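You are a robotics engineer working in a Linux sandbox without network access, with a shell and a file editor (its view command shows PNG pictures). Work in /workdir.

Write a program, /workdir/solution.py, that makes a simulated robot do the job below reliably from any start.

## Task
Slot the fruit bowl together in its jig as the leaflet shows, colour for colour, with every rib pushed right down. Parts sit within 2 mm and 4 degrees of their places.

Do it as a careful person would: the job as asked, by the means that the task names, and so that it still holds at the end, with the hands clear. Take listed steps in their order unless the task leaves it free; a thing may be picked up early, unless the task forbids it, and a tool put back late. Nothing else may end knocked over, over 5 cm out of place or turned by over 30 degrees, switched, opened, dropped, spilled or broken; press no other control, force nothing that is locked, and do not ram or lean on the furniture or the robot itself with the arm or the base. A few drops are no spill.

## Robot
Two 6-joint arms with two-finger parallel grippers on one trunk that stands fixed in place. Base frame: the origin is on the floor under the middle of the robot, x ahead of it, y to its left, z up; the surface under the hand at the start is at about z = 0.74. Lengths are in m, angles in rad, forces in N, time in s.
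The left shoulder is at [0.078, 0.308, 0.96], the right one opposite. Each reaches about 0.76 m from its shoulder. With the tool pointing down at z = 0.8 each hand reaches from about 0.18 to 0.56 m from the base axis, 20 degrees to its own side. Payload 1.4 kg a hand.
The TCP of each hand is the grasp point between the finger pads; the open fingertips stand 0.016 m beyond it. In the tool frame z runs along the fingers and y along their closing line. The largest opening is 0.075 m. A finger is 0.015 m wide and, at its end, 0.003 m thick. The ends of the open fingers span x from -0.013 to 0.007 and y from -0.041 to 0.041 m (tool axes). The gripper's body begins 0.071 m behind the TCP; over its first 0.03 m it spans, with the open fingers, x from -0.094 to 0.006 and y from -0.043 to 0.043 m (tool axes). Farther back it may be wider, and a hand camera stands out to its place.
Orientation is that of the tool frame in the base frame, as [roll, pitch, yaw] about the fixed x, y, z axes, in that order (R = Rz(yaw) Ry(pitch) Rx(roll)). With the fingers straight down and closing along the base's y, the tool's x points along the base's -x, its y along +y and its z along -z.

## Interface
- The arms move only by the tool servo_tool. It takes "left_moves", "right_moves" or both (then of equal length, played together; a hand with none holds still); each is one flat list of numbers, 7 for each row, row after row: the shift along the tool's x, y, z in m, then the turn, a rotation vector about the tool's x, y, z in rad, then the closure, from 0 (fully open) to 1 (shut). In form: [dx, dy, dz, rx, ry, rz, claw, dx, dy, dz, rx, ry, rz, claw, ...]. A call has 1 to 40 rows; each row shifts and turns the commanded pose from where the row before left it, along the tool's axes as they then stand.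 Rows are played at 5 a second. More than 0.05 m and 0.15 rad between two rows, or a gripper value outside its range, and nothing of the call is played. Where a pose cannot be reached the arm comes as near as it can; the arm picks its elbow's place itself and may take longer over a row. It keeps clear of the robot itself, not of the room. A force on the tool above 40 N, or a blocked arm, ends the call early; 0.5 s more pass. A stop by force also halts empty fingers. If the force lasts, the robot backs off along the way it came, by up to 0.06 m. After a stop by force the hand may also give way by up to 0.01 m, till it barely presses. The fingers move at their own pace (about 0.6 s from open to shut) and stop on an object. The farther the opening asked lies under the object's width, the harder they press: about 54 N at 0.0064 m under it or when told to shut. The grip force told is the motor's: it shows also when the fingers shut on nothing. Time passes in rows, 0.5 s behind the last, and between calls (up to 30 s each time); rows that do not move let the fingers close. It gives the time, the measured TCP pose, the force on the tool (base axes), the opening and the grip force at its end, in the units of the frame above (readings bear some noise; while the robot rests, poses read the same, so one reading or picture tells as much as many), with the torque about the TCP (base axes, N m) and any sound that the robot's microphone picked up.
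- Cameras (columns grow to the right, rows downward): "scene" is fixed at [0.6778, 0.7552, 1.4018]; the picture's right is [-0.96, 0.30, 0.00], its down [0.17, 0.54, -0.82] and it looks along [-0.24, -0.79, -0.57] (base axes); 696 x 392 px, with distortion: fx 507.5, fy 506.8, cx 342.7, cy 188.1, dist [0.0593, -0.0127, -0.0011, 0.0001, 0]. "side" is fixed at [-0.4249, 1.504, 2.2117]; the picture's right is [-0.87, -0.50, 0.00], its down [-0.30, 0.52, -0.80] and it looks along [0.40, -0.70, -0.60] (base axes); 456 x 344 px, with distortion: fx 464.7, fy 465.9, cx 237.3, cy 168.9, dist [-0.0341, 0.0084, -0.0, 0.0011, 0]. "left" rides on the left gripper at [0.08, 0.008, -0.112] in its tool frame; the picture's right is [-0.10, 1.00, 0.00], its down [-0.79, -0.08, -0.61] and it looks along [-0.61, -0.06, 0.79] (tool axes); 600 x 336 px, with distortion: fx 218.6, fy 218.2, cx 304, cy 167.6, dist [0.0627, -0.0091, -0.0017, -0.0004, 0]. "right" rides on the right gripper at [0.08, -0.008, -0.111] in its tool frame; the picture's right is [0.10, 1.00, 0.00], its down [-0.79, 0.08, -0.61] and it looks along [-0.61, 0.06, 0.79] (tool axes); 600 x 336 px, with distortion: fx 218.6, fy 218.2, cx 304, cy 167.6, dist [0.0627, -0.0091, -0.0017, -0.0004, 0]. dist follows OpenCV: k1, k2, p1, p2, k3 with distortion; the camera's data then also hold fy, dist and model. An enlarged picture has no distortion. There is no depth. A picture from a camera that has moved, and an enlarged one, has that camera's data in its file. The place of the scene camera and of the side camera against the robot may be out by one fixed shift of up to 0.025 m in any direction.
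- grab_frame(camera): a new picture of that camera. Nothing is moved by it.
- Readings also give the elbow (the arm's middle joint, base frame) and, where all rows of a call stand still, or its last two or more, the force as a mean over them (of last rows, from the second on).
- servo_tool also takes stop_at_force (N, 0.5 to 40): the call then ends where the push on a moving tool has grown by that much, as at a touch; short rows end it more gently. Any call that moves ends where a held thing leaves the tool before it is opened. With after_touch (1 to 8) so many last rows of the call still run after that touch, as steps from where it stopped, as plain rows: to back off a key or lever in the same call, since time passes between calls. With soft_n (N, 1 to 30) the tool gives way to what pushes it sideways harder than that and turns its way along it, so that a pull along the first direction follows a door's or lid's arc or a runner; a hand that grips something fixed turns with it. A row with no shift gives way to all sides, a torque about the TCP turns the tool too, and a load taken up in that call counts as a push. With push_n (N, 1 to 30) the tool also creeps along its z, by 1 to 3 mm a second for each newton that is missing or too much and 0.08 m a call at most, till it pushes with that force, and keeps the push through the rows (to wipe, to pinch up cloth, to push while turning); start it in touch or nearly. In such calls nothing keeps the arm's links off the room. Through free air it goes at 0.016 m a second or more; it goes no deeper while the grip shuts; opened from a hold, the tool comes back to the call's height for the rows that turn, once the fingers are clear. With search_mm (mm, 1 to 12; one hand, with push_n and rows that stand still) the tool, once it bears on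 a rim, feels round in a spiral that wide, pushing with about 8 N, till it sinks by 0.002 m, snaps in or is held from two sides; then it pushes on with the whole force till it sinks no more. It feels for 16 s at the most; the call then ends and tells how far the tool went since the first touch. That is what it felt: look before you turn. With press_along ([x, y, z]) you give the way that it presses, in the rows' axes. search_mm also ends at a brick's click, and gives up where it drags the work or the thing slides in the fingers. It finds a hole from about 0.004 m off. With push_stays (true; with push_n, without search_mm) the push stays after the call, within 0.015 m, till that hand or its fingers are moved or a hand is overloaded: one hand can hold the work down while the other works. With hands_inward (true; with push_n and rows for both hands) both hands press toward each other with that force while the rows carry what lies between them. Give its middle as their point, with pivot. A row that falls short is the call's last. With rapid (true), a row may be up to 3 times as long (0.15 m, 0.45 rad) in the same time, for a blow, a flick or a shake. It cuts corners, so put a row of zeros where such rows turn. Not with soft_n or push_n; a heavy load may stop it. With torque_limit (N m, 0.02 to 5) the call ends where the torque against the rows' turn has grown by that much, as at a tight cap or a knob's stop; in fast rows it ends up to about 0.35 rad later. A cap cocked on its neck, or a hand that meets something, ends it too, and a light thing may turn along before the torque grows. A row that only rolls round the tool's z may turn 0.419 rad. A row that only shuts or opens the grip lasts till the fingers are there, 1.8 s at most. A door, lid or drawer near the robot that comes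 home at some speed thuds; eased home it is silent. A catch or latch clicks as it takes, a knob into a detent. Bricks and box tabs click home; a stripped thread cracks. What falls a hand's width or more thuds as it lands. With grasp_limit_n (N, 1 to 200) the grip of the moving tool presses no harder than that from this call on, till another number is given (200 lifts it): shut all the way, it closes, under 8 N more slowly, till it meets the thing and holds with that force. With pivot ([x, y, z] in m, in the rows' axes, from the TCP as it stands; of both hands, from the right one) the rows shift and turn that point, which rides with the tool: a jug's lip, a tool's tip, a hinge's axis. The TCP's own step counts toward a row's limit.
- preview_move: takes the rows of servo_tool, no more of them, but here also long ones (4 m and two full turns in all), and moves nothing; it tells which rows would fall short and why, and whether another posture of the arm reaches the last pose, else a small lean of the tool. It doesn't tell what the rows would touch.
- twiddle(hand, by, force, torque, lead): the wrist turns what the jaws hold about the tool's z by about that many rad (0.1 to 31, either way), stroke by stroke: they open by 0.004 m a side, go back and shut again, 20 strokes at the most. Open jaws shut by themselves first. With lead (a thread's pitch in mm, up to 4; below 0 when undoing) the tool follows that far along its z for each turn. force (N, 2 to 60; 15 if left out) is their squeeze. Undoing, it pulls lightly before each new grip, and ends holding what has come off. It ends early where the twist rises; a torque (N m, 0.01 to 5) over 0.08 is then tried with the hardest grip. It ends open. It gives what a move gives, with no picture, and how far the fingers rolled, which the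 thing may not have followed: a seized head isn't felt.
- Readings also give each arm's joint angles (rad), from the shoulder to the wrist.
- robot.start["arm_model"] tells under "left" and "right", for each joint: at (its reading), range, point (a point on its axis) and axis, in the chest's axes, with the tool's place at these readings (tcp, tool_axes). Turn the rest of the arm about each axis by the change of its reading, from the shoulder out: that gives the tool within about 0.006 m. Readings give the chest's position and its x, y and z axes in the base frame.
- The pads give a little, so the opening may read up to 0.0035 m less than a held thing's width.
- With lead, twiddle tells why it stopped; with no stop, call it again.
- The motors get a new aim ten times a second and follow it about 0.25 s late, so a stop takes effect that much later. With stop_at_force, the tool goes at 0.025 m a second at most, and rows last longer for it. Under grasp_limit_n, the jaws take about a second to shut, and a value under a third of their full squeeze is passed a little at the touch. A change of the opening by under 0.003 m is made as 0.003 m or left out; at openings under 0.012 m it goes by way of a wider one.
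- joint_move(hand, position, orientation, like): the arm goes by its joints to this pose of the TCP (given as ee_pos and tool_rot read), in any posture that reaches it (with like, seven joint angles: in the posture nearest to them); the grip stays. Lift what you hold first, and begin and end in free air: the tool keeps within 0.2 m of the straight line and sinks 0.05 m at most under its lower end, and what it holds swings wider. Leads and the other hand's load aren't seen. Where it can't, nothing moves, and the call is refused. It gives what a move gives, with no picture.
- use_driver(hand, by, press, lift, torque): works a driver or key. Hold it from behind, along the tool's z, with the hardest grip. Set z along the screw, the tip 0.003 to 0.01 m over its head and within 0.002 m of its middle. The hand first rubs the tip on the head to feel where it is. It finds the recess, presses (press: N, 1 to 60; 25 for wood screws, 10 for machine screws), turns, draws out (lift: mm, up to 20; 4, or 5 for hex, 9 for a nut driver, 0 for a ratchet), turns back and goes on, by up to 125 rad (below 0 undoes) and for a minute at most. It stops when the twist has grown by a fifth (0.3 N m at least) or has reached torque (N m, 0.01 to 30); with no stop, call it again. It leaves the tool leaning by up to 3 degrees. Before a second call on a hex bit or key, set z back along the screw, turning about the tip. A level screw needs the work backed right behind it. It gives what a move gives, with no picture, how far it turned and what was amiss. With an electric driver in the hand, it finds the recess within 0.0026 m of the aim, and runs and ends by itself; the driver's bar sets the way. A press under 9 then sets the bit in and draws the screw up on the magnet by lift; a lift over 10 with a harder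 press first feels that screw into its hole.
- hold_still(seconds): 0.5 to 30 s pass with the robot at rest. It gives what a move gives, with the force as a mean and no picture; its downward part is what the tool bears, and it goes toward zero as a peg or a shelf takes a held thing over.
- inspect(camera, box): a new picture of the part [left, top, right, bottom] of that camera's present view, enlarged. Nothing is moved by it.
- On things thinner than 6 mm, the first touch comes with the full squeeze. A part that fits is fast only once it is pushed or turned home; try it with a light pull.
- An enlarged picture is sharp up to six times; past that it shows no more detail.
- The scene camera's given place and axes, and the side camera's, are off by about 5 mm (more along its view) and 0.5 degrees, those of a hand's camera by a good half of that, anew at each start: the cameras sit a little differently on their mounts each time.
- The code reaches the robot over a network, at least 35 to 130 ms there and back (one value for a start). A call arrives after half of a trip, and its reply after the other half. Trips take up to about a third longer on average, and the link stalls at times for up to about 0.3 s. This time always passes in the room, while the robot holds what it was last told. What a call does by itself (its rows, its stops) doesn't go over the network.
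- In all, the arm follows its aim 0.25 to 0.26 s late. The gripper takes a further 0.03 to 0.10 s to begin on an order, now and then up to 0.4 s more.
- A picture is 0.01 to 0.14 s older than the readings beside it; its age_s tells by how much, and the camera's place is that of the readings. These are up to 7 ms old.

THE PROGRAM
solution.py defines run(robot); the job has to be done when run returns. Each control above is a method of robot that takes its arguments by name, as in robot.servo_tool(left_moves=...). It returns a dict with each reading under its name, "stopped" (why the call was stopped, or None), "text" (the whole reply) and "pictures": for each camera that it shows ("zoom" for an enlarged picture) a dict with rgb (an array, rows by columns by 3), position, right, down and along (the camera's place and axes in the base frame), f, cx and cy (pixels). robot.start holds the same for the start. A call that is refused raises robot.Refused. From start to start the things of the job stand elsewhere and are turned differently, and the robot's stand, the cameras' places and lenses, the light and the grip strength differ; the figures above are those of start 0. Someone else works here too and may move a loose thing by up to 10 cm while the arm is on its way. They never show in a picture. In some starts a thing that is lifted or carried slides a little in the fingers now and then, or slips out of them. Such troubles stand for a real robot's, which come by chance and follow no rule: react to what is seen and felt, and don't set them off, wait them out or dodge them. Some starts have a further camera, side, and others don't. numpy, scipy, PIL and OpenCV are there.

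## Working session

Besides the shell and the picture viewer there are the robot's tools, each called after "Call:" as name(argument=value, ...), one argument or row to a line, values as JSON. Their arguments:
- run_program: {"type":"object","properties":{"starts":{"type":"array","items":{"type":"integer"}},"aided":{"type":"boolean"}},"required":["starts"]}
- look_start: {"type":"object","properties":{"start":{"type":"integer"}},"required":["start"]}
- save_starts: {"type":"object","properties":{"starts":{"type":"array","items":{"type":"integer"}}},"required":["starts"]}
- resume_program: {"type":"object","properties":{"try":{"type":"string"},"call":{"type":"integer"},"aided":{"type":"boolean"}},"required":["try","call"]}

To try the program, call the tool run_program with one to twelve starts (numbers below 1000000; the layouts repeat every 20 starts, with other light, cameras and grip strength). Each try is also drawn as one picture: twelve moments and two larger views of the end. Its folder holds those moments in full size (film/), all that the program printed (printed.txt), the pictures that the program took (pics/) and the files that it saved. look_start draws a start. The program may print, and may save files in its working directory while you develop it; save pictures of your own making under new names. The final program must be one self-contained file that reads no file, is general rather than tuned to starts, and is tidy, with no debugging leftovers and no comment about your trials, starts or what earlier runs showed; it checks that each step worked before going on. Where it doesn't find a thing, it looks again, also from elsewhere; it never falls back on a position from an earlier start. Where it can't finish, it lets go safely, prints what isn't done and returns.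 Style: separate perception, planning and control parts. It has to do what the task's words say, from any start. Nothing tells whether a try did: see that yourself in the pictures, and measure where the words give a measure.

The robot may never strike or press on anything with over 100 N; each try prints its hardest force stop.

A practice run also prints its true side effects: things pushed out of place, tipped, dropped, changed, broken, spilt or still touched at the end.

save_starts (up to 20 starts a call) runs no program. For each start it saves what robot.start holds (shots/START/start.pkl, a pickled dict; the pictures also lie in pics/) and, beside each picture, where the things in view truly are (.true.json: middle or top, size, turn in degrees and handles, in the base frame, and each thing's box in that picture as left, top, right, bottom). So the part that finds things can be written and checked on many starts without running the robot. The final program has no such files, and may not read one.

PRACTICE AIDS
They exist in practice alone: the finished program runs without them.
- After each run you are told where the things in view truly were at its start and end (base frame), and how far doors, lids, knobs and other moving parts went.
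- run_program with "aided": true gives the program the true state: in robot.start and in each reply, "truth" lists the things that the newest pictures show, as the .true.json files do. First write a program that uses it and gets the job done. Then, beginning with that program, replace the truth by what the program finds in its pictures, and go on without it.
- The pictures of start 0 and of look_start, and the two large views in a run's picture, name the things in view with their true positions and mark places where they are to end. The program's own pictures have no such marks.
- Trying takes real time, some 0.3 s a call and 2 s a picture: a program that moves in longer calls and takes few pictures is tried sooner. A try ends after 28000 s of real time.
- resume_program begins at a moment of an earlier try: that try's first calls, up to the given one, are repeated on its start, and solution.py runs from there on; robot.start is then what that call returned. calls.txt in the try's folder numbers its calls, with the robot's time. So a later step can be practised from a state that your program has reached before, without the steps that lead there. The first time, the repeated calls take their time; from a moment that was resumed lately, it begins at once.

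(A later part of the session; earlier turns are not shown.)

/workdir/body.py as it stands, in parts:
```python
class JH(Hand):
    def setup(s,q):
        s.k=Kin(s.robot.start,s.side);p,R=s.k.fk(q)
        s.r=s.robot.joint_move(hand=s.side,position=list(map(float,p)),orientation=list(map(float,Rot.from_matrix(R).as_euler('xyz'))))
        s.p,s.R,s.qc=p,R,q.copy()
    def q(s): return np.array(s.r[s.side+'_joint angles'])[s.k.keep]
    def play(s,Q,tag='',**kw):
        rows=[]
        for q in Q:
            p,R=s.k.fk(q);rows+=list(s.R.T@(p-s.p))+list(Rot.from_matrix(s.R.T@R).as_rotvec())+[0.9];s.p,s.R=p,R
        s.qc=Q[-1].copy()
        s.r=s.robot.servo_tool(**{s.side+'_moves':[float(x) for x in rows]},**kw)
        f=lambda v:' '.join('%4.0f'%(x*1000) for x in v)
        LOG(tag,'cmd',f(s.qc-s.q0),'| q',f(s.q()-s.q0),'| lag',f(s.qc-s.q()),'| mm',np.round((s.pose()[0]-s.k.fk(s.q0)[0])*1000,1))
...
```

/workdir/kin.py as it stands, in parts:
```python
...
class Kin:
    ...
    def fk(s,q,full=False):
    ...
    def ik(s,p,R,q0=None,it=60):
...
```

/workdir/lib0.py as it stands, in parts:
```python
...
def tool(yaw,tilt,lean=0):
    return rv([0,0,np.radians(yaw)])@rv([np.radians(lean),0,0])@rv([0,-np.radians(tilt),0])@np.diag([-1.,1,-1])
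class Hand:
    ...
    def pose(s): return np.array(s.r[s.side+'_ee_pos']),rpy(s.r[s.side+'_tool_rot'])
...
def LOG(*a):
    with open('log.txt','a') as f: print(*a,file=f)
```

```bash
cd /workdir && cut -c1-150 runs/008_start0/log.txt | sed 's/  */ /g' | awk -F'|' '{print $1"|"$3"|"$4}' 
```

```text
[ 0.2323 1.1177 0.7228 0.8599 0.6871 -1.0226] 4.921588232376331e-06||
start cmd 0 0 0 0 0 0 | lag 0 8 -3 -0 -11 -5 | mm [ 0.3 -1.3 1.4]
j1 cmd 0 6 0 0 0 0 | lag 0 12 -3 -0 -11 -5 | mm [ 0.4 -1.1 1.3]
j1 cmd 0 12 0 0 0 0 | lag -2 18 -3 -0 -9 -4 | mm [ 0.2 -0.9 0.6]
j1 cmd 0 18 0 0 0 0 | lag 0 21 -5 1 -9 -4 | mm [ 0.1 -1.2 -1.3]
j1 cmd 0 24 0 0 0 0 | lag 0 9 6 -4 -9 -4 | mm [-0.4 -1.4 -8.3]
j1 cmd 0 30 0 0 0 0 | lag -2 12 9 -4 -9 -5 | mm [-0.2 -0.2 -8.7]
j1 cmd 0 36 0 0 0 0 | lag 0 16 -8 7 -9 -5 | mm [ -1.5 -1.4 -14.6]
j1 cmd 0 42 0 0 0 0 | lag -2 10 7 -6 -9 -4 | mm [ -2.5 -0.4 -16.8]
j1 cmd 0 48 0 0 0 0 | lag -2 14 -7 7 -9 -5 | mm [ -3.3 -1.4 -21.6]
j1 cmd 0 42 0 0 0 0 | lag 0 10 -0 -2 -9 -5 | mm [ -3.2 -1.5 -19.2]
j1 cmd 0 36 0 0 0 0 | lag 0 4 6 -2 -6 -2 | mm [ -2.2 -0.9 -17.6]
j1 cmd 0 30 0 0 0 0 | lag 0 -0 4 -7 -6 -2 | mm [ -3.4 -1.4 -17.9]
j1 cmd 0 24 0 0 0 0 | lag 0 -6 -3 5 -6 -2 | mm [ -2.6 -1.1 -18.4]
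j1 cmd 0 18 0 0 0 0 | lag -2 -11 -7 5 -6 -2 | mm [ -2.8 -1. -18.6]
j1 cmd 0 12 0 0 0 0 | lag 2 -15 -5 1 -6 -2 | mm [ -2.3 -2.4 -17. ]
j1 cmd 0 6 0 0 0 0 | lag 0 -14 -7 5 -6 -2 | mm [ -1.8 -1.4 -14. ]
j1 cmd 0 0 0 0 0 0 | lag 0 -13 -10 5 -6 -2 | mm [ -1.8 -1.6 -11.3]
j1 cmd 0 -6 0 0 0 0 | lag 0 -19 -8 -0 -6 -2 | mm [ -2.2 -1.5 -10.4]
j1 cmd 0 -12 0 0 0 0 | lag 0 -23 -7 -0 -8 -2 | mm [-2. -1.2 -8.7]
j1 cmd 0 -18 0 0 0 0 | lag 2 -22 -8 5 -6 -2 | mm [-0.3 -1.4 -5.7]
j1 cmd 0 -24 0 0 0 0 | lag 0 -16 -7 5 -6 -2 | mm [ 0.5 -0.7 1.3]
j1 cmd 0 -30 0 0 0 0 | lag 0 -19 -8 5 -6 -2 | mm [ 0.9 -0.6 3.5]
j1 cmd 0 -36 0 0 0 0 | lag 0 -12 -15 10 -6 -2 | mm [ 1.5 -0.5 8.1]
j1 cmd 0 -30 0 0 0 0 | lag 0 -5 -15 7 -6 -2 | mm [ 0.8 -0.8 8.6]
j1 cmd 0 -24 0 0 0 0 | lag 0 -0 -15 12 -6 -2 | mm [ 1.7 -0.8 8.1]
j1 cmd 0 -18 0 0 0 0 | lag 0 6 -15 12 -6 -2 | mm [ 1.8 -0.9 8.2]
j1 cmd 0 -12 0 0 0 0 | lag 0 10 -8 3 -6 -2 | mm [ 1.2 -0.5 9.4]
j1 cmd 0 -6 0 0 0 0 | lag -2 16 -10 7 -6 -2 | mm [1.1 0.5 8.6]
j1 cmd 0 0 0 0 0 0 | lag 0 13 4 -4 -6 -2 | mm [ 1.5 -0.4 8. ]
j2 cmd 0 0 6 0 0 0 | lag -2 13 -6 5 -6 -2 | mm [-0.5 -0.1 2.7]
j2 cmd 0 0 12 0 0 0 | lag 0 13 -3 5 -4 -2 | mm [-0.7 -1. 1.7]
j2 cmd 0 0 18 0 0 0 | lag 0 11 -1 8 -4 -2 | mm [-1.2 -0.8 -0.5]
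j2 cmd 0 0 24 0 0 0 | lag -2 10 -7 10 -4 -2 | mm [-3.6 -1.1 -4.3]
j2 cmd 0 0 30 0 0 0 | lag 0 10 -3 10 -4 -2 | mm [-3.5 -1.6 -4.7]
j2 cmd 0 0 36 0 0 0 | lag 0 10 -5 8 -4 -2 | mm [-6. -1.7 -8.3]
j2 cmd 0 0 42 0 0 0 | lag -2 10 -8 3 -4 -2 | mm [ -9.1 -2.2 -11.6]
j2 cmd 0 0 48 0 0 0 | lag -2 8 -4 7 -4 -2 | mm [ -8.8 -2.2 -12.3]
j2 cmd 0 0 42 0 0 0 | lag 0 10 -8 1 -4 -2 | mm [ -9.2 -2.6 -11.6]
j2 cmd 0 0 36 0 0 0 | lag -2 8 -7 5 -2 -4 | mm [-7.5 -1.2 -9.7]
j2 cmd 0 0 30 0 0 0 | lag 0 10 -10 3 -4 -2 | mm [-6.8 -1.6 -8.5]
j2 cmd 0 0 24 0 0 0 | lag 0 8 -12 3 -2 -2 | mm [-5.6 -2. -7.1]
j2 cmd 0 0 18 0 0 0 | lag 0 8 -18 17 -2 -2 | mm [-3.4 -1.3 -7.3]
j2 cmd 0 0 12 0 0 0 | lag -2 8 -19 12 -4 -4 | mm [-3. -0.7 -5. ]
j2 cmd 0 0 6 0 0 0 | lag 0 10 12 -6 -4 -2 | mm [0.7 0. 5.5]
j2 cmd 0 0 0 0 0 0 | lag 2 8 2 5 -2 -2 | mm [ 2.6 -0.7 4.3]
j2 cmd 0 0 -6 0 0 0 | lag 0 8 -6 7 -4 -2 | mm [ 2.5 -0.6 4.2]
j2 cmd 0 0 -12 0 0 0 | lag 0 8 -10 5 -4 -2 | mm [2.2 0.2 4.9]
j2 cmd 0 0 -18 0 0 0 | lag -2 8 9 -2 -4 -2 | mm [ 5.2 1.5 11.9]
j2 cmd 0 0 -24 0 0 0 | lag -2 8 -4 1 -4 -2 | mm [4.8 0.9 9.7]
j2 cmd 0 0 -30 0 0 0 | lag 0 8 4 -4 -4 -2 | mm [ 6.8 0.7 14.6]
j2 cmd 0 0 -36 0 0 0 | lag -2 8 -2 -0 -4 -2 | mm [ 7.4 1.7 14.8]
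j2 cmd 0 0 -30 0 0 0 | lag -2 8 2 3 -4 -2 | mm [ 7.6 1.9 13.8]
j2 cmd 0 0 -24 0 0 0 | lag -2 8 6 -6 -4 -2 | mm [ 5.6 1.4 12.9]
j2 cmd 0 0 -18 0 0 0 | lag 0 6 -11 8 -4 -2 | mm [4. 0. 5.4]
j2 cmd 0 0 -12 0 0 0 | lag 0 6 2 -2 -2 -2 | mm [3.2 0.3 7. ]
j2 cmd 0 0 -6 0 0 0 | lag 0 4 5 1 -4 -2 | mm [3. 0. 5.7]
j2 cmd 0 0 0 0 0 0 | lag 0 3 -7 10 -4 -2 | mm [ 1.1 -0.3 -0.5]
j3 cmd 0 0 0 4 0 0 | lag 0 4 -8 9 -2 -2 | mm [-0.2 -0.7 -1.1]
j3 cmd 0 0 0 8 0 0 | lag 0 4 -7 11 -2 -2 | mm [ 0. -0.6 -0.6]
j3 cmd 0 0 0 12 0 0 | lag 2 4 -8 6 -2 -2 | mm [-1.8 -1.7 -1.6]
j3 cmd 0 0 0 16 0 0 | lag 2 4 7 -4 -2 -2 | mm [-1.3 -1.7 2.6]
j3 cmd 0 0 0 20 0 0 | lag 0 3 7 -0 -2 -2 | mm [-1.6 -1.2 2.4]
j3 cmd 0 0 0 24 0 0 | lag 0 3 -5 8 -2 -2 | mm [-3.3 -1.7 -2.2]
j3 cmd 0 0 0 28 0 0 | lag 0 3 -0 -0 -2 -2 | mm [-4.7 -1.9 -0.6]
j3 cmd 0 0 0 32 0 0 | lag 0 3 -0 4 -2 -2 | mm [-4.7 -1.8 -1.1]
j3 cmd 0 0 0 28 0 0 | lag 0 3 -1 -0 -2 -2 | mm [-4.9 -1.9 -1.1]
j3 cmd 0 0 0 24 0 0 | lag 0 1 18 -10 -2 -2 | mm [-2.7 -1.6 2.9]
j3 cmd 0 0 0 20 0 0 | lag 2 -1 16 -8 -2 -2 | mm [-1.6 -2.2 2.3]
j3 cmd 0 0 0 16 0 0 | lag 0 -1 -8 5 -2 -2 | mm [-3.4 -1.4 -4.7]
j3 cmd 0 0 0 12 0 0 | lag 0 -1 -5 3 -2 -2 | mm [-2.8 -0.9 -3.3]
j3 cmd 0 0 0 8 0 0 | lag 0 1 7 -6 -2 -2 | mm [-0.8 -0.9 1.1]
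j3 cmd 0 0 0 4 0 0 | lag -2 -1 11 -9 -2 -2 | mm [-0.4 -0.3 1.4]
j3 cmd 0 0 0 0 0 0 | lag 0 -1 9 -13 -2 -2 | mm [-0.4 -0.4 1.1]
j3 cmd 0 0 0 -4 0 0 | lag 0 -1 -12 8 -2 -2 | mm [ 0.1 -0.5 -4.4]
j3 cmd 0 0 0 -8 0 0 | lag 0 -1 -12 6 -2 -2 | mm [-0.1 -0.4 -4.8]
j3 cmd 0 0 0 -12 0 0 | lag 2 -1 2 -0 -2 -2 | mm [ 3.5 -0.4 0.7]
j3 cmd 0 0 0 -16 0 0 | lag 0 -1 -0 -2 -2 -2 | mm [2.8 0.3 0.2]
j3 cmd 0 0 0 -20 0 0 | lag 0 -1 -12 11 -4 -2 | mm [ 3.9 0.3 -3.4]
j3 cmd 0 0 0 -24 0 0 | lag -2 -1 -12 7 -4 -2 | mm [ 3.5 1. -3.2]
j3 cmd 0 0 0 -20 0 0 | lag 0 -1 -8 11 -4 -2 | mm [ 4.4 0.5 -1.7]
j3 cmd 0 0 0 -16 0 0 | lag 0 -3 -12 17 -4 -2 | mm [ 3.7 0.6 -3.3]
j3 cmd 0 0 0 -12 0 0 | lag 0 1 -3 3 -2 -2 | mm [ 2.8 -0.1 -0.2]
j3 cmd 0 0 0 -8 0 0 | lag 0 -1 -1 6 -2 -2 | mm [ 2.4 0. -0.9]
j3 cmd 0 0 0 -4 0 0 | lag -2 -1 -8 10 -4 -2 | mm [ 0.8 0.3 -3. ]
j3 cmd 0 0 0 0 0 0 | lag -2 -1 -15 10 -2 -2 | mm [-1.3 0.1 -5.6]
j4 cmd 0 0 0 0 3 0 | lag 0 -1 -15 10 1 -2 | mm [-1. -0.3 -5.2]
j4 cmd 0 0 0 0 6 0 | lag 0 -1 -10 7 4 -2 | mm [-0.2 -1. -3.4]
j4 cmd 0 0 0 0 9 0 | lag 0 -1 -7 7 5 -2 | mm [-0.1 -0.8 -3.1]
j4 cmd 0 0 0 0 12 0 | lag 0 -1 -7 7 8 -2 | mm [-0.1 -0.8 -3.2]
j4 cmd 0 0 0 0 15 0 | lag 2 -1 13 -13 7 0 | mm [ 1.3 -2. 1.8]
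j4 cmd 0 0 0 0 18 0 | lag 0 -1 16 -14 10 0 | mm [ 1.1 -1. 2.6]
j4 cmd 0 0 0 0 21 0 | lag 2 -3 -5 5 8 0 | mm [ 1.5 -2.8 -3.9]
j4 cmd 0 0 0 0 24 0 | lag 0 -3 -5 -0 9 0 | mm [ 0.3 -2.3 -3.9]
j4 cmd 0 0 0 0 21 0 | lag 0 -3 -3 -0 6 0 | mm [ 0.4 -2.3 -3.9]
j4 cmd 0 0 0 0 18 0 | lag 0 -1 2 -0 3 0 | mm [ 1.4 -1.3 -2.1]
j4 cmd 0 0 0 0 15 0 | lag 0 -1 6 -0 2 0 | mm [ 1.9 -1.1 -0.3]
j4 cmd 0 0 0 0 12 0 | lag 0 -3 7 -2 -1 0 | mm [ 1.9 -1.7 -1. ]
j4 cmd 0 0 0 0 9 0 | lag 0 -3 7 -2 -4 0 | mm [ 1.8 -1.3 -0.6]
j4 cmd 0 0 0 0 6 0 | lag -2 -3 7 -2 -7 0 | mm [ 1.7 -1.2 -0.7]
j4 cmd 0 0 0 0 3 0 | lag -2 -3 4 -0 -8 -2 | mm [ 1.2 -0.7 -1.6]
j4 cmd 0 0 0 0 0 0 | lag 0 -3 -10 7 -11 -2 | mm [-0.1 -1.4 -5.5]
j4 cmd 0 0 0 0 -3 0 | lag 0 -3 -1 -0 -5 2 | mm [-0.2 -0.8 -2.5]
j4 cmd 0 0 0 0 -6 0 | lag 0 -3 -0 -0 -10 0 | mm [ 0. -0.3 -2. ]
j4 cmd 0 0 0 0 -9 0 | lag -2 -3 -0 -0 -13 0 | mm [-0.1 0. -1.9]
j4 cmd 0 0 0 0 -12 0 | lag -2 -3 -0 -2 -16 0 | mm [-0.2 0.2 -1.7]
j4 cmd 0 0 0 0 -15 0 | lag 0 -1 6 -6 -7 0 | mm [-0.6 0.8 1.8]
j4 cmd 0 0 0 0 -18 0 | lag 0 -1 6 -6 -10 0 | mm [-0.6 0.7 1.5]
j4 cmd 0 0 0 0 -15 0 | lag 0 -1 7 -6 -7 0 | mm [-0.6 0.7 1.5]
j4 cmd 0 0 0 0 -12 0 | lag 0 -1 7 -6 -4 0 | mm [-0.5 0.6 1.4]
j4 cmd 0 0 0 0 -9 0 | lag 0 -3 4 -2 -3 0 | mm [-0.4 1. -0.4]
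j4 cmd 0 0 0 0 -6 0 | lag 0 -3 2 -2 0 0 | mm [-0.4 1. -0.2]
j4 cmd 0 0 0 0 -3 0 | lag 0 -1 2 -2 3 0 | mm [-0.1 0.4 0.3]
j4 cmd 0 0 0 0 0 0 | lag 0 -1 2 -2 6 2 | mm [0. 0.2 0.2]
off cmd 2 -2 8 1 -6 4 | lag -0 -3 7 -8 -0 5 | mm [-2.6 1.3 -1.1]
dither8,1 cmd 0 0 0 0 0 0 | lag 0 4 6 -6 1 0 | mm [0.4 0. 3. ]
off cmd 16 11 -8 -15 -7 0 | lag 7 3 18 -19 -6 1 | mm [1.5 5.9 3.6]
dither8,1 cmd 0 0 0 0 0 0 | lag -2 -15 30 -18 -2 5 | mm [ 1.2 1.3 -0.1]
off cmd -28 -3 -15 -9 -7 -4 | lag -4 -16 1 -8 -8 2 | mm [ 8.4 -13. -2.4]
dither8,1 cmd 0 0 0 0 0 0 | lag 2 1 -7 -0 -1 2 | mm [-0.3 -1.7 -1.8]
off cmd 5 13 -2 16 -8 4 | lag 5 9 -2 -2 -9 3 | mm [-3.7 -0.9 -3.1]
dither8,1 cmd 0 0 0 0 0 0 | lag 2 -8 -7 5 -2 -2 | mm [-0.5 -1.5 -7.1]
off cmd 11 1 -9 -11 -5 3 | lag 6 -7 -10 -3 -7 1 | mm [-0.2 2.4 -4.5]
dither16,1 cmd 0 0 0 0 0 0 | lag -2 -1 14 -14 1 3 | mm [-0.2 0.6 2.5]
off cmd -12 -3 -2 6 3 4 | lag -3 -6 4 2 2 5 | mm [ 2.5 -5. -0.2]
dither16,1 cmd 0 0 0 0 0 0 | lag 2 -8 4 -6 -2 0 | mm [-0.2 -1.4 -3.4]
off cmd -8 -2 9 18 -15 18 | lag -3 -10 11 -0 -12 7 | mm [-3. -3.1 -4.8]
dither16,1 cmd 0 0 0 0 0 0 | lag 0 -3 7 -6 -2 0 | mm [ 0.7 -0.5 0.3]
off cmd 16 9 3 -4 17 24 | lag 5 5 10 -8 10 12 | mm [-2.3 4.9 -1.8]
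dither16,1 cmd 0 0 0 0 0 0 | lag 0 1 7 -7 -1 3 | mm [ 0.4 -0.1 2.4]
off cmd 22 16 4 -14 -0 8 | lag 6 9 3 -7 -1 4 | mm [-2.5 8.3 -3.2]
dither8,2 cmd 0 0 0 0 0 0 | lag 2 -6 4 -4 -2 2 | mm [ 0.1 -1.2 -3.1]
off cmd -15 5 5 8 -14 -8 | lag -3 0 4 -1 -9 -1 | mm [ 0.4 -6.4 -3.8]
dither8,2 cmd 0 0 0 0 0 0 | lag 3 -6 9 -11 3 0 | mm [ 0. -1.7 -0.6]
off cmd -5 -14 21 -6 4 -3 | lag 0 -20 25 -19 7 0 | mm [-0.4 -3.4 -3. ]
dither8,2 cmd 0 0 0 0 0 0 | lag 2 -6 -10 3 -1 3 | mm [-1.2 -1.7 -6.9]
off cmd 19 16 8 -26 1 8 | lag 5 7 -3 -1 -0 2 | mm [-1. 7.7 -5.9]
dither8,2 cmd 0 0 0 0 0 0 | lag 0 1 -5 5 -2 -2 | mm [ 0.4 -0.7 -1.6]
back cmd -16 -70 -60 -40 -30 -30 | lag -4 -24 3 -6 -15 -8 | mm [23.8 -0.7 51.3]
ramp3 cmd 0 0 0 0 0 0 | lag 5 20 2 7 8 7 | mm [ 4.3 -1.5 12.5]
back cmd -16 -70 -60 -40 -30 -30 | lag 0 -20 -4 -4 -11 1 | mm [23.5 -1.7 51.3]
ramp3 cmd 0 0 0 0 0 0 | lag 7 13 16 -2 8 7 | mm [ 5.1 -2.3 12.3]
back cmd -16 -70 -60 -40 -30 -30 | lag -2 -31 17 -25 -13 1 | mm [22.7 -1.3 50.3]
ramp3 cmd 0 0 0 0 0 0 | lag 3 20 -1 7 6 7 | mm [ 3.4 -0.9 11.3]
back cmd -16 -70 -60 -40 -30 -30 | lag -4 -15 -12 8 -13 -8 | mm [23.4 0.2 52.1]
ramp12 cmd 0 0 0 0 0 0 | lag 5 20 -3 7 12 7 | mm [ 2.9 -1.3 11.4]
back cmd -16 -70 -60 -40 -30 -30 | lag -4 -22 2 -13 -13 -2 | mm [22.3 -0.7 51. ]
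ramp12 cmd 0 0 0 0 0 0 | lag 7 18 -10 5 8 5 | mm [ 1.5 -2.6 7.2]
back cmd -16 -70 -60 -40 -30 -30 | lag -4 -13 -19 5 -13 -4 | mm [22.1 -0.6 51.1]
ramp12 cmd 0 0 0 0 0 0 | lag 7 6 -0 -13 12 10 | mm [-0.4 -3. 3.2]
t: 161.1||
left_ee_pos: [0.2888, 0.4227, 0.9636]||
left_tool_rot: [3.134, -0.002, -3.138]||
left_ft_force: [0.3, -0.1, 0.1]||
left_wrist_torque: [-0.01, 0.03, 0.0]||
left_width: 0.0749||
left_grip_force: 0.1||
left_joint angles: [-0.419, 0.103, 0.0, 1.782, 1.255, 1.578, -0.415]||
left_elbow: [0.103, 0.3191, 1.2231]||
right_ee_pos: [0.5976, -0.068, 0.8732]||
right_tool_rot: [3.14, 0.967, -1.674]||
right_ft_force: [-8.3, -1.4, -0.2]||
right_wrist_torque: [0.01, -0.03, -0.06]||
right_width: 0.0082||
right_grip_force: 0.1||
right_joint angles: [0.225, 1.112, 0.0, 0.723, 0.873, 0.675, -1.033]||
right_elbow: [0.31, -0.243, 1.0771]||
right joints allow a turn about the tool's z of: [0.349, -0.873]||
chest position: [-0.0001, 0.0001, 0.9602]||
chest axes: [[1.0, 0.0, 0.0], [0.0, 1.0, 0.0], [0.0, 0.0, 1.0]]||
```

```bash
cd /workdir && python3 - <<'E'
s=open('body.py').read()
s=s[:s.index('def run')]+'''
    def show(s,tag):
        f=lambda v:' '.join('%4.0f'%(x*1000) for x in v)
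        LOG(tag,'t %.1f'%s.r['t'],'| lag',f(s.qc-s.q()),'| mm',np.round((s.pose()[0]-s.k.fk(s.q0)[0])*1000,1),s.r[s.side+'_ft_force'])
def run(robot):
  H=JH(robot,'right');k=Kin(robot.start,'right')
  for P in ([0.598,-0.065,0.87],[0.53,-0.065,0.87]):
    q0=k.at.copy();q0[5]=-1
    q0,e=k.ik(np.array(P),tool(84,55),q0);LOG(q0,e)
    H.q0=q0;H.setup(q0);H.play([q0],'start')
    E=np.eye(6)
    for i in range(4): H.r=robot.hold_still(seconds=0.5);H.show('hold')
    for i in range(6): H.play([q0],'zero')
    for i in range(3): H.play([q0]*8,'zero8')
    for i in range(4):
        H.play([H.qc+0.003*E[4]],'j4')
        for i in range(3): H.r=robot.hold_still(seconds=0.5);H.show('hold')
    for i in range(8): H.play([H.qc+0.003*E[5]],'j5')
'''
open('body2.py','w').write(s)
E
(cat lib0.py; sed -n '5,35p' kin.py; cat body2.py) > solution.py
```

```text
(no output)
```

Call:
run_program(
  starts=[0],
)

```text
start 0: the program ran to its end; ended at 79 s after 78 calls; force stops 0; side effects: none; picture: runs/009_start0/film.png
truly, at the start (base frame, m): long maple rib middle [0.558, 0.203, 0.785], turned -6.0 degrees; long padauk rib middle [0.568, 0.298, 0.785], turned -6.0 degrees; long walnut rib middle [0.551, 0.139, 0.785], turned -6.0 degrees; long walnut rib middle [0.561, 0.235, 0.785], turned -6.0 degrees; long padauk rib middle [0.555, 0.171, 0.785], turned -6.0 degrees; long maple rib middle [0.565, 0.267, 0.785], turned -6.0 degrees; short maple rib middle [0.499, -0.356, 0.785], turned -6.0 degrees; short oak rib middle [0.509, -0.26, 0.784], turned -6.0 degrees; short padauk rib middle [0.493, -0.42, 0.784], turned -6.0 degrees; short walnut rib middle [0.506, -0.292, 0.784], turned -6.0 degrees; short padauk rib middle [0.513, -0.229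, 0.784], turned -6.0 degrees; short oak rib middle [0.496, -0.388, 0.784], turned -6.0 degrees; short maple rib middle [0.503, -0.324, 0.785], turned -6.0 degrees
truly, at the end (base frame, m): long maple rib middle [0.558, 0.203, 0.785], turned -6.0 degrees; long padauk rib middle [0.568, 0.298, 0.785], turned -6.0 degrees; long walnut rib middle [0.551, 0.139, 0.785], turned -6.0 degrees; long walnut rib middle [0.561, 0.235, 0.785], turned -6.0 degrees; long padauk rib middle [0.555, 0.171, 0.785], turned -6.0 degrees; long maple rib middle [0.565, 0.267, 0.785], turned -6.0 degrees; short maple rib middle [0.499, -0.356, 0.785], turned -6.0 degrees; short oak rib middle [0.509, -0.26, 0.784], turned -6.0 degrees; short padauk rib middle [0.493, -0.42, 0.784], turned -6.0 degrees; short walnut rib middle [0.506, -0.292, 0.784], turned -6.0 degrees; short padauk rib middle [0.513, -0.229, 0.784], turned -6.0 degrees; short oak rib middle [0.496, -0.388, 0.784], turned -6.0 degrees; short maple rib middle [0.503, -0.324, 0.785], turned -6.0 degrees; bowl leaflet middle [0.78, -0.167, 0.873], turned -97.0 degrees
```

```bash
cd /workdir && cut -c1-150 runs/009_start0/log.txt | sed 's/  */ /g' | sed 's/cmd.*| lag/| lag/'
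```

```text
[ 0.2323 1.1177 0.7228 0.8599 0.6871 -1.0226] 4.921588232376331e-06
start | lag 0 8 -3 -0 -11 -5 | mm [ 0.3 -1.3 1.4]
hold t 3.6 | lag 0 8 -3 -0 -11 -5 | mm [ 0.3 -1.3 1.4] [-3.9, -0.6, -0.8]
hold t 4.7 | lag 0 6 -3 -0 -11 -5 | mm [ 0.4 -1.3 1.4] [-3.3, 0.0, -0.7]
hold t 5.7 | lag 0 6 -3 -0 -9 -5 | mm [ 0.4 -1.2 1.5] [-2.9, -0.9, -0.6]
hold t 6.8 | lag 0 6 -3 -0 -9 -5 | mm [ 0.4 -1.2 1.5] [-3.6, -0.9, -0.2]
zero | lag 0 6 -3 -0 -9 -5 | mm [ 0.4 -1.2 1.5]
zero | lag 0 6 -3 -0 -9 -5 | mm [ 0.4 -1.2 1.5]
zero | lag 0 6 -3 -0 -9 -5 | mm [ 0.5 -1.2 1.5]
zero | lag 0 6 -3 -0 -9 -5 | mm [ 0.5 -1.2 1.5]
zero | lag 0 6 -3 -0 -9 -5 | mm [ 0.5 -1.2 1.6]
zero | lag 0 6 -1 -0 -9 -5 | mm [ 0.5 -1.2 1.6]
zero8 | lag 0 6 -1 -0 -9 -5 | mm [ 0.6 -1.2 1.6]
zero8 | lag 0 6 -1 -0 -9 -5 | mm [ 0.6 -1.1 1.6]
zero8 | lag 0 6 -1 -0 -9 -5 | mm [ 0.6 -1.1 1.7]
j4 | lag 0 6 -1 -0 -6 -5 | mm [ 0.6 -1.1 1.7]
hold t 19.6 | lag 0 6 -1 -0 -6 -5 | mm [ 0.7 -1.1 1.7] [-2.7, 0.3, 0.7]
hold t 20.6 | lag 0 6 -1 -0 -6 -5 | mm [ 0.7 -1.1 1.7] [-3.2, -0.2, -0.7]
hold t 21.6 | lag 0 6 -1 -0 -6 -5 | mm [ 0.7 -1.1 1.7] [-2.9, 0.3, -0.1]
j4 | lag 0 6 -1 -0 -3 -4 | mm [ 0.8 -1.1 1.8]
hold t 23.4 | lag 0 6 -1 -0 -3 -4 | mm [ 0.8 -1.1 1.8] [-2.1, -0.6, -0.2]
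hold t 24.5 | lag 0 6 -0 -0 -3 -4 | mm [ 0.8 -1.1 1.8] [-1.7, 0.4, -0.2]
hold t 25.5 | lag 0 6 -0 -0 -3 -4 | mm [ 0.8 -1.1 1.8] [-2.3, 0.2, 0.8]
j4 | lag 0 4 -7 8 -2 -4 | mm [ 1.3 -0.8 -0.7]
hold t 27.3 | lag 0 4 -7 8 0 -4 | mm [ 1.2 -0.8 -0.6] [2.0, 0.4, 0.9]
hold t 28.4 | lag 0 4 -7 8 0 -4 | mm [ 1.2 -0.8 -0.7] [2.0, 0.2, 1.4]
hold t 29.4 | lag 0 4 -7 8 0 -4 | mm [ 1.2 -0.8 -0.7] [2.5, -0.5, 0.5]
j4 | lag 0 4 -7 8 3 -4 | mm [ 1.5 -1.5 -0.8]
hold t 31.2 | lag 0 4 -8 8 3 -4 | mm [ 1.5 -1.6 -0.7] [1.2, -0.1, 0.1]
hold t 32.3 | lag 0 4 -8 8 3 -4 | mm [ 1.5 -1.6 -0.8] [2.4, 0.3, -0.2]
hold t 33.3 | lag 0 4 -8 8 3 -4 | mm [ 1.5 -1.6 -0.8] [2.4, 0.2, 0.7]
j5 | lag 0 4 -8 8 3 -1 | mm [ 1.4 -1.6 -0.8]
j5 | lag 0 4 -8 8 3 2 | mm [ 1.4 -1.6 -0.9]
j5 | lag 0 4 11 -14 3 5 | mm [ 0.7 -0.9 3.8]
j5 | lag 0 4 11 -14 3 8 | mm [ 0.8 -0.9 3.9]
j5 | lag 0 3 -5 1 1 3 | mm [ 0. -1.7 -1.4]
j5 | lag 0 3 -3 -0 1 6 | mm [-0.1 -1.2 -0.5]
j5 | lag 0 4 -3 -0 3 0 | mm [-0.5 -0.8 -0.2]
j5 | lag 0 3 -3 -0 3 5 | mm [-0.3 -1.2 -0.5]
[ 0.2652 0.7664 1.3807 0.5177 0.7017 -0.9765] 3.941042190064623e-07
start | lag 3 -19 6 -7 2 8 | mm [-0.4 -2.3 -8.1]
hold t 42.5 | lag 3 -18 6 -7 2 8 | mm [-0.4 -2.3 -8. ] [1.7, -0.8, -1.0]
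hold t 43.5 | lag 3 -18 6 -7 2 8 | mm [-0.4 -2.2 -8. ] [1.7, 0.3, -1.3]
hold t 44.6 | lag 3 -18 6 -7 2 8 | mm [-0.5 -2.2 -7.9] [2.5, 1.0, -0.5]
hold t 45.6 | lag 3 -18 6 -7 2 8 | mm [-0.5 -2.2 -7.9] [1.3, 0.4, -1.0]
zero | lag 3 -18 6 -7 2 8 | mm [-0.5 -2.1 -7.8]
zero | lag 3 -18 6 -7 2 8 | mm [-0.5 -2.1 -7.8]
zero | lag 3 -18 6 -7 2 8 | mm [-0.5 -2.1 -7.7]
zero | lag 3 -18 6 -7 2 8 | mm [-0.5 -2.1 -7.7]
zero | lag 3 -18 6 -7 2 8 | mm [-0.5 -2. -7.7]
zero | lag 3 -18 6 -7 2 8 | mm [-0.5 -2. -7.6]
zero8 | lag 3 -18 6 -7 2 8 | mm [-0.5 -1.8 -7.6]
zero8 | lag 3 -18 6 -7 2 8 | mm [-0.5 -1.7 -7.5]
zero8 | lag 3 -18 6 -7 2 8 | mm [-0.5 -1.6 -7.4]
j4 | lag 3 -18 6 -7 5 8 | mm [-0.5 -1.6 -7.3]
hold t 58.5 | lag 3 -16 6 -7 5 8 | mm [-0.5 -1.6 -7.3] [2.3, -1.1, -0.8]
hold t 59.6 | lag 3 -16 6 -7 5 8 | mm [-0.5 -1.6 -7.2] [1.0, 1.0, -0.9]
hold t 60.6 | lag 3 -16 6 -7 5 8 | mm [-0.5 -1.6 -7.2] [2.2, -0.7, -0.6]
j4 | lag 1 -16 6 -7 3 8 | mm [-0.2 -2. -7.4]
hold t 62.4 | lag 1 -16 6 -7 3 8 | mm [-0.2 -2. -7.5] [1.6, 0.0, -1.0]
hold t 63.5 | lag 1 -16 6 -7 3 8 | mm [-0.2 -2. -7.5] [3.0, -0.1, -0.9]
hold t 64.5 | lag 1 -16 6 -7 3 8 | mm [-0.3 -1.9 -7.5] [2.8, 0.4, -0.7]
j4 | lag 1 -16 4 -7 6 8 | mm [-0.3 -1.9 -7.5]
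hold t 66.3 | lag 1 -16 4 -7 6 8 | mm [-0.3 -1.9 -7.4] [3.8, 0.4, -0.2]
hold t 67.3 | lag 1 -16 4 -7 6 8 | mm [-0.3 -1.9 -7.4] [2.0, 0.0, 0.2]
hold t 68.4 | lag 1 -16 4 -7 6 8 | mm [-0.3 -1.9 -7.4] [2.4, 0.5, -0.6]
j4 | lag 1 -16 4 -7 9 8 | mm [-0.4 -1.9 -7.3]
hold t 70.4 | lag 1 -16 4 -7 9 8 | mm [-0.4 -1.8 -7.3] [2.1, -1.2, -0.3]
hold t 71.4 | lag 1 -16 4 -7 9 8 | mm [-0.4 -1.8 -7.3] [2.0, -0.2, 0.0]
hold t 72.5 | lag 1 -14 4 -7 9 8 | mm [-0.4 -1.8 -7.2] [2.7, 0.8, -0.9]
j5 | lag 1 -14 4 -7 7 4 | mm [-0.6 -1.9 -7.3]
j5 | lag 1 -14 4 -7 7 7 | mm [-0.6 -1.9 -7.3]
j5 | lag 1 -14 4 -7 7 10 | mm [-0.6 -1.9 -7.3]
j5 | lag 1 -14 4 -7 5 8 | mm [-0.9 -1.9 -7.3]
j5 | lag 1 -14 4 -7 5 11 | mm [-0.9 -1.9 -7.3]
j5 | lag 1 -14 4 -7 5 7 | mm [-1.4 -1.9 -7.3]
j5 | lag 1 -14 4 -7 5 10 | mm [-1.4 -1.9 -7.2]
j5 | lag 1 -14 4 -7 5 8 | mm [-1.7 -1.8 -7.2]
```

```bash
cd /workdir && python3 an4.py 005_start0 005_start22 005_start23 2>&1 | grep -v "(0, 0, 0)\|(1, 0, 0)\|(1, 1, 1)"; python3 - <<'E'
import pickle
st=pickle.load(open('/workdir/shots/0/start.pkl','rb'))
print(st.keys());print({k:(v if k!='rgb' else v.shape) for k,v in st['pictures']['left'].items()});print(st['arm_model']['left'])
E
cat runs/006_start16/pics/006_zoom.json; cat poses.txt | head -20
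```

```text
005_start0 left (1, 1, 0) rms [0.26 0.27 0.37 0.08 0.09 0.06]
  off [ -8.384  -9.792 -17.846  -2.6   -21.201  26.015] bl [-2.785 -0.89   0.013 -0.048 -0.786 -0.982] flex [0.    0.815 3.239 2.96  4.546 0.039] gsign [ 0.    -0.098 -0.178  1.829  1.402  0.049] 
  mount [-2.013  0.413 -1.158  0.028  0.103  0.104] jig [ 0.73  -0.491  0.486 -0.03   0.272  0.048]
005_start0 right (1, 1, 0) rms [0.43 0.49 0.33 0.08 0.1  0.06]
  off [-22.849  -3.052 -20.903  36.757 -32.249  60.434] bl [-2.713 -0.902 -0.084 -0.584 -0.326 -1.158] flex [-0.     1.04   2.339  7.513 33.915  0.002] gsign [ 0.    -0.031 -0.209  1.714 -1.224  0.003] 
  mount [ 2.138 -0.35   3.225  0.165  0.244  0.175] jig [-4.318 -1.638  1.429  0.075  0.343 -0.9  ]
005_start22 left (1, 1, 0) rms [0.64 0.44 0.49 0.1  0.11 0.05]
  off [  5.618  -5.715 -14.551  39.715  28.797 -22.808] bl [-3.369 -1.572 -0.959 -1.143 -0.883 -0.914] flex [-0.     1.187 -0.551 12.154 14.567 -0.009] gsign [ 0.    -0.057 -0.146  1.834  1.184 -0.011] 
  mount [ 3.855 -2.112 -2.107 -0.122  0.071 -0.041] jig [-5.745  3.127  1.159  0.04   0.06   0.173]
005_start22 right (1, 1, 0) rms [0.28 0.28 0.28 0.08 0.09 0.05]
  off [ -8.732  -9.181 -14.105  10.932 -13.484 -15.227] bl [-2.791 -1.069 -0.693 -0.716 -0.322 -0.995] flex [-0.     1.123  2.746  6.512 29.545 -0.134] gsign [-0.    -0.092 -0.141  1.743 -0.566 -0.167] 
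  mount [-1.719  2.578 -1.449 -0.011 -0.097 -0.045] jig [-2.69  -1.427  0.593  0.128  0.29  -0.283]
005_start23 left (1, 1, 0) rms [0.56 0.49 0.4  0.12 0.12 0.11]
  off [-11.176 -12.873 -14.184  19.301 -12.052  49.419] bl [-2.38  -1.22  -0.156 -0.397 -0.42  -0.649] flex [-0.     0.991  3.12   3.545 -0.786  0.029] gsign [ 0.    -0.129 -0.142  2.857  2.353  0.037] 
  mount [ 1.518  1.682 -3.327 -0.075 -0.055 -0.118] jig [-2.709  0.918  0.761 -0.009  0.247  0.514]
005_start23 right (1, 1, 0) rms [0.58 0.41 0.3  0.08 0.11 0.08]
  off [ -7.12   -4.246 -20.039  27.469   2.628   5.078] bl [-2.673 -0.987 -0.453 -0.778  0.314 -1.008] flex [ 0.     1.014  2.957  6.159 39.904 -0.054] gsign [-0.    -0.042 -0.2    2.077 -1.805 -0.068] 
  mount [-1.192  1.171  3.952  0.021  0.064  0.082] jig [-5.026 -2.738  1.668  0.161  0.386 -0.483]
dict_keys(['stopped', 'text', 't', 'left_ee_pos', 'left_tool_rot', 'left_ft_force', 'left_wrist_torque', 'left_width', 'left_grip_force', 'left_joint angles', 'left_elbow', 'right_ee_pos', 'right_tool_rot', 'right_ft_force', 'right_wrist_torque', 'right_width', 'right_grip_force', 'right_joint angles', 'right_elbow', 'chest position', 'chest axes', 'pictures', 'arm_model'])
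{'position': array([0.2089, 0.4298, 1.0745]), 'right': array([0.0938, 0.9956, 0.0074]), 'down': array([ 0.7879, -0.0788,  0.6107]), 'along': array([ 0.6086, -0.0515, -0.7919]), 'f': 218.6, 'cx': 304.0, 'cy': 167.6, 'fy': 218.2, 'dist': array([ 0.0627, -0.0091, -0.0017, -0.0004,  0.    ]), 'model': 'radial', 'age_s': 0.049, 'rgb': (336, 600, 3)}
{'at': [-0.4194, 0.1035, 0.0, 1.78216, 1.25402, 1.57673, -0.41556], 'range': [[-2.58309, 3.01942], [-1.53589, 2.05949], [0.0, 0.0], [0.03491, 3.05433], [-1.53589, 1.53589], [0.03491, 3.10669], [-2.05949, 2.05949]], 'point': [[0.06, 0.3, -0.0409], [0.0783, 0.3081, 0.0], [0.0783, 0.3081, 0.0], [0.1032, 0.3192, 0.2626], [0.3329, 0.4217, 0.2438], [0.3691, 0.4378, 0.1699], [0.333, 0.422, 0.1345]], 'axis': [[0.0, 0.0, -1.0], [-0.4073, 0.9133, 0.0], [0.0, 0.0, 0.0], [-0.4073, 0.9133, 0.0], [-0.4073, 0.9133, 0.0], [0.9133, 0.4073, 0.0021], [0.0005, -0.0063, 1.0]], 'slides': [False, False, False, False, False, False, False], 'tcp': [0.2889, 0.4226, 0.0035], 'tool_axes': [[-1.0, -0.004, 0.0005], [-0.004, 1.0, 0.0063], [-0.0005, 0.0063, -1.0]]}
{"position": [0.6578, 0.6826, 1.5096], "right": [-0.9572, 0.2895, 0.0], "down": [0.1953, 0.6457, -0.7382], "along": [-0.2137, -0.7066, -0.6746], "f": 1290.6, "cx": 165.5, "cy": 300.3, "age_s": 0.112}POSES= {'left': [([0.493, 0.283, 0.892], -105, 27), ([0.502, 0.129, 0.916], -77, 26), ([0.545, 0.142, 0.89], -75, 38), ([0.462, 0.082, 0.927], -66, 39), ([0.532, 0.021, 0.917], -63, 27), ([0.504, 0.116, 0.905], -63, 23), ([0.436, 0.177, 0.886], -56, 2), ([0.528, 0.27, 0.908], -53, 28), ([0.476, 0.197, 0.886], -32, 6), ([0.43, 0.118, 0.924], -17, 9), ([0.512, 0.079, 0.919], 23, 30), ([0.531, 0.097, 0.923], 29, 26), ([0.426, 0.074, 0.898], 36, -1), ([0.561, 0.243, 0.925], 37, 17), ([0.453, 0.038, 0.88], 53,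 14), ([0.463, 0.156, 0.928], 60, 24), ([0.565, 0.226, 0.882], 67, 27), ([0.426, 0.079, 0.894], 82, -4), ([0.55, 0.102, 0.887], 89, -34), ([0.559, 0.195, 0.921], 97, -33), ([0.502, 0.31, 0.883], 99, -12), ([0.471, 0.307, 0.92], 105, -20)], 'right': [([0.472, -0.207, 0.926], -110, -23), ([0.512, -0.337, 0.886], -87, -5), ([0.518, -0.186, 0.877], -87, 4), ([0.427, -0.208, 0.907], -81, 19), ([0.466, -0.229, 0.915], -81, -11), ([0.474, -0.114, 0.914], -40, 17), ([0.467, -0.263, 0.887], -33, -6), ([0.487, -0.225, 0.902], -19, 17), ([0.494, -0.337, 0.883], -17, 5), ([0.509, -0.227, 0.91], -15, 32), ([0.444, -0.226, 0.904], -12, 9), ([0.458, -0.275, 0.882], -4, -8), ([0.487, -0.337, 0.896], 1, 35), ([0.473, -0.342, 0.886], 14, 23), ([0.432, -0.062, 0.891], 24, 28), ([0.543, -0.375, 0.917], 46, 19), ([0.447, -0.277, 0.902], 63, -8), ([0.455, -0.152, 0.901], 66, 13), ([0.474, -0.028, 0.904], 66, 32), ([0.561, -0.091, 0.909], 67, 32), ([0.446, -0.296, 0.914], 80, -24), ([0.495, -0.242, 0.896], 107, -5)]}
```

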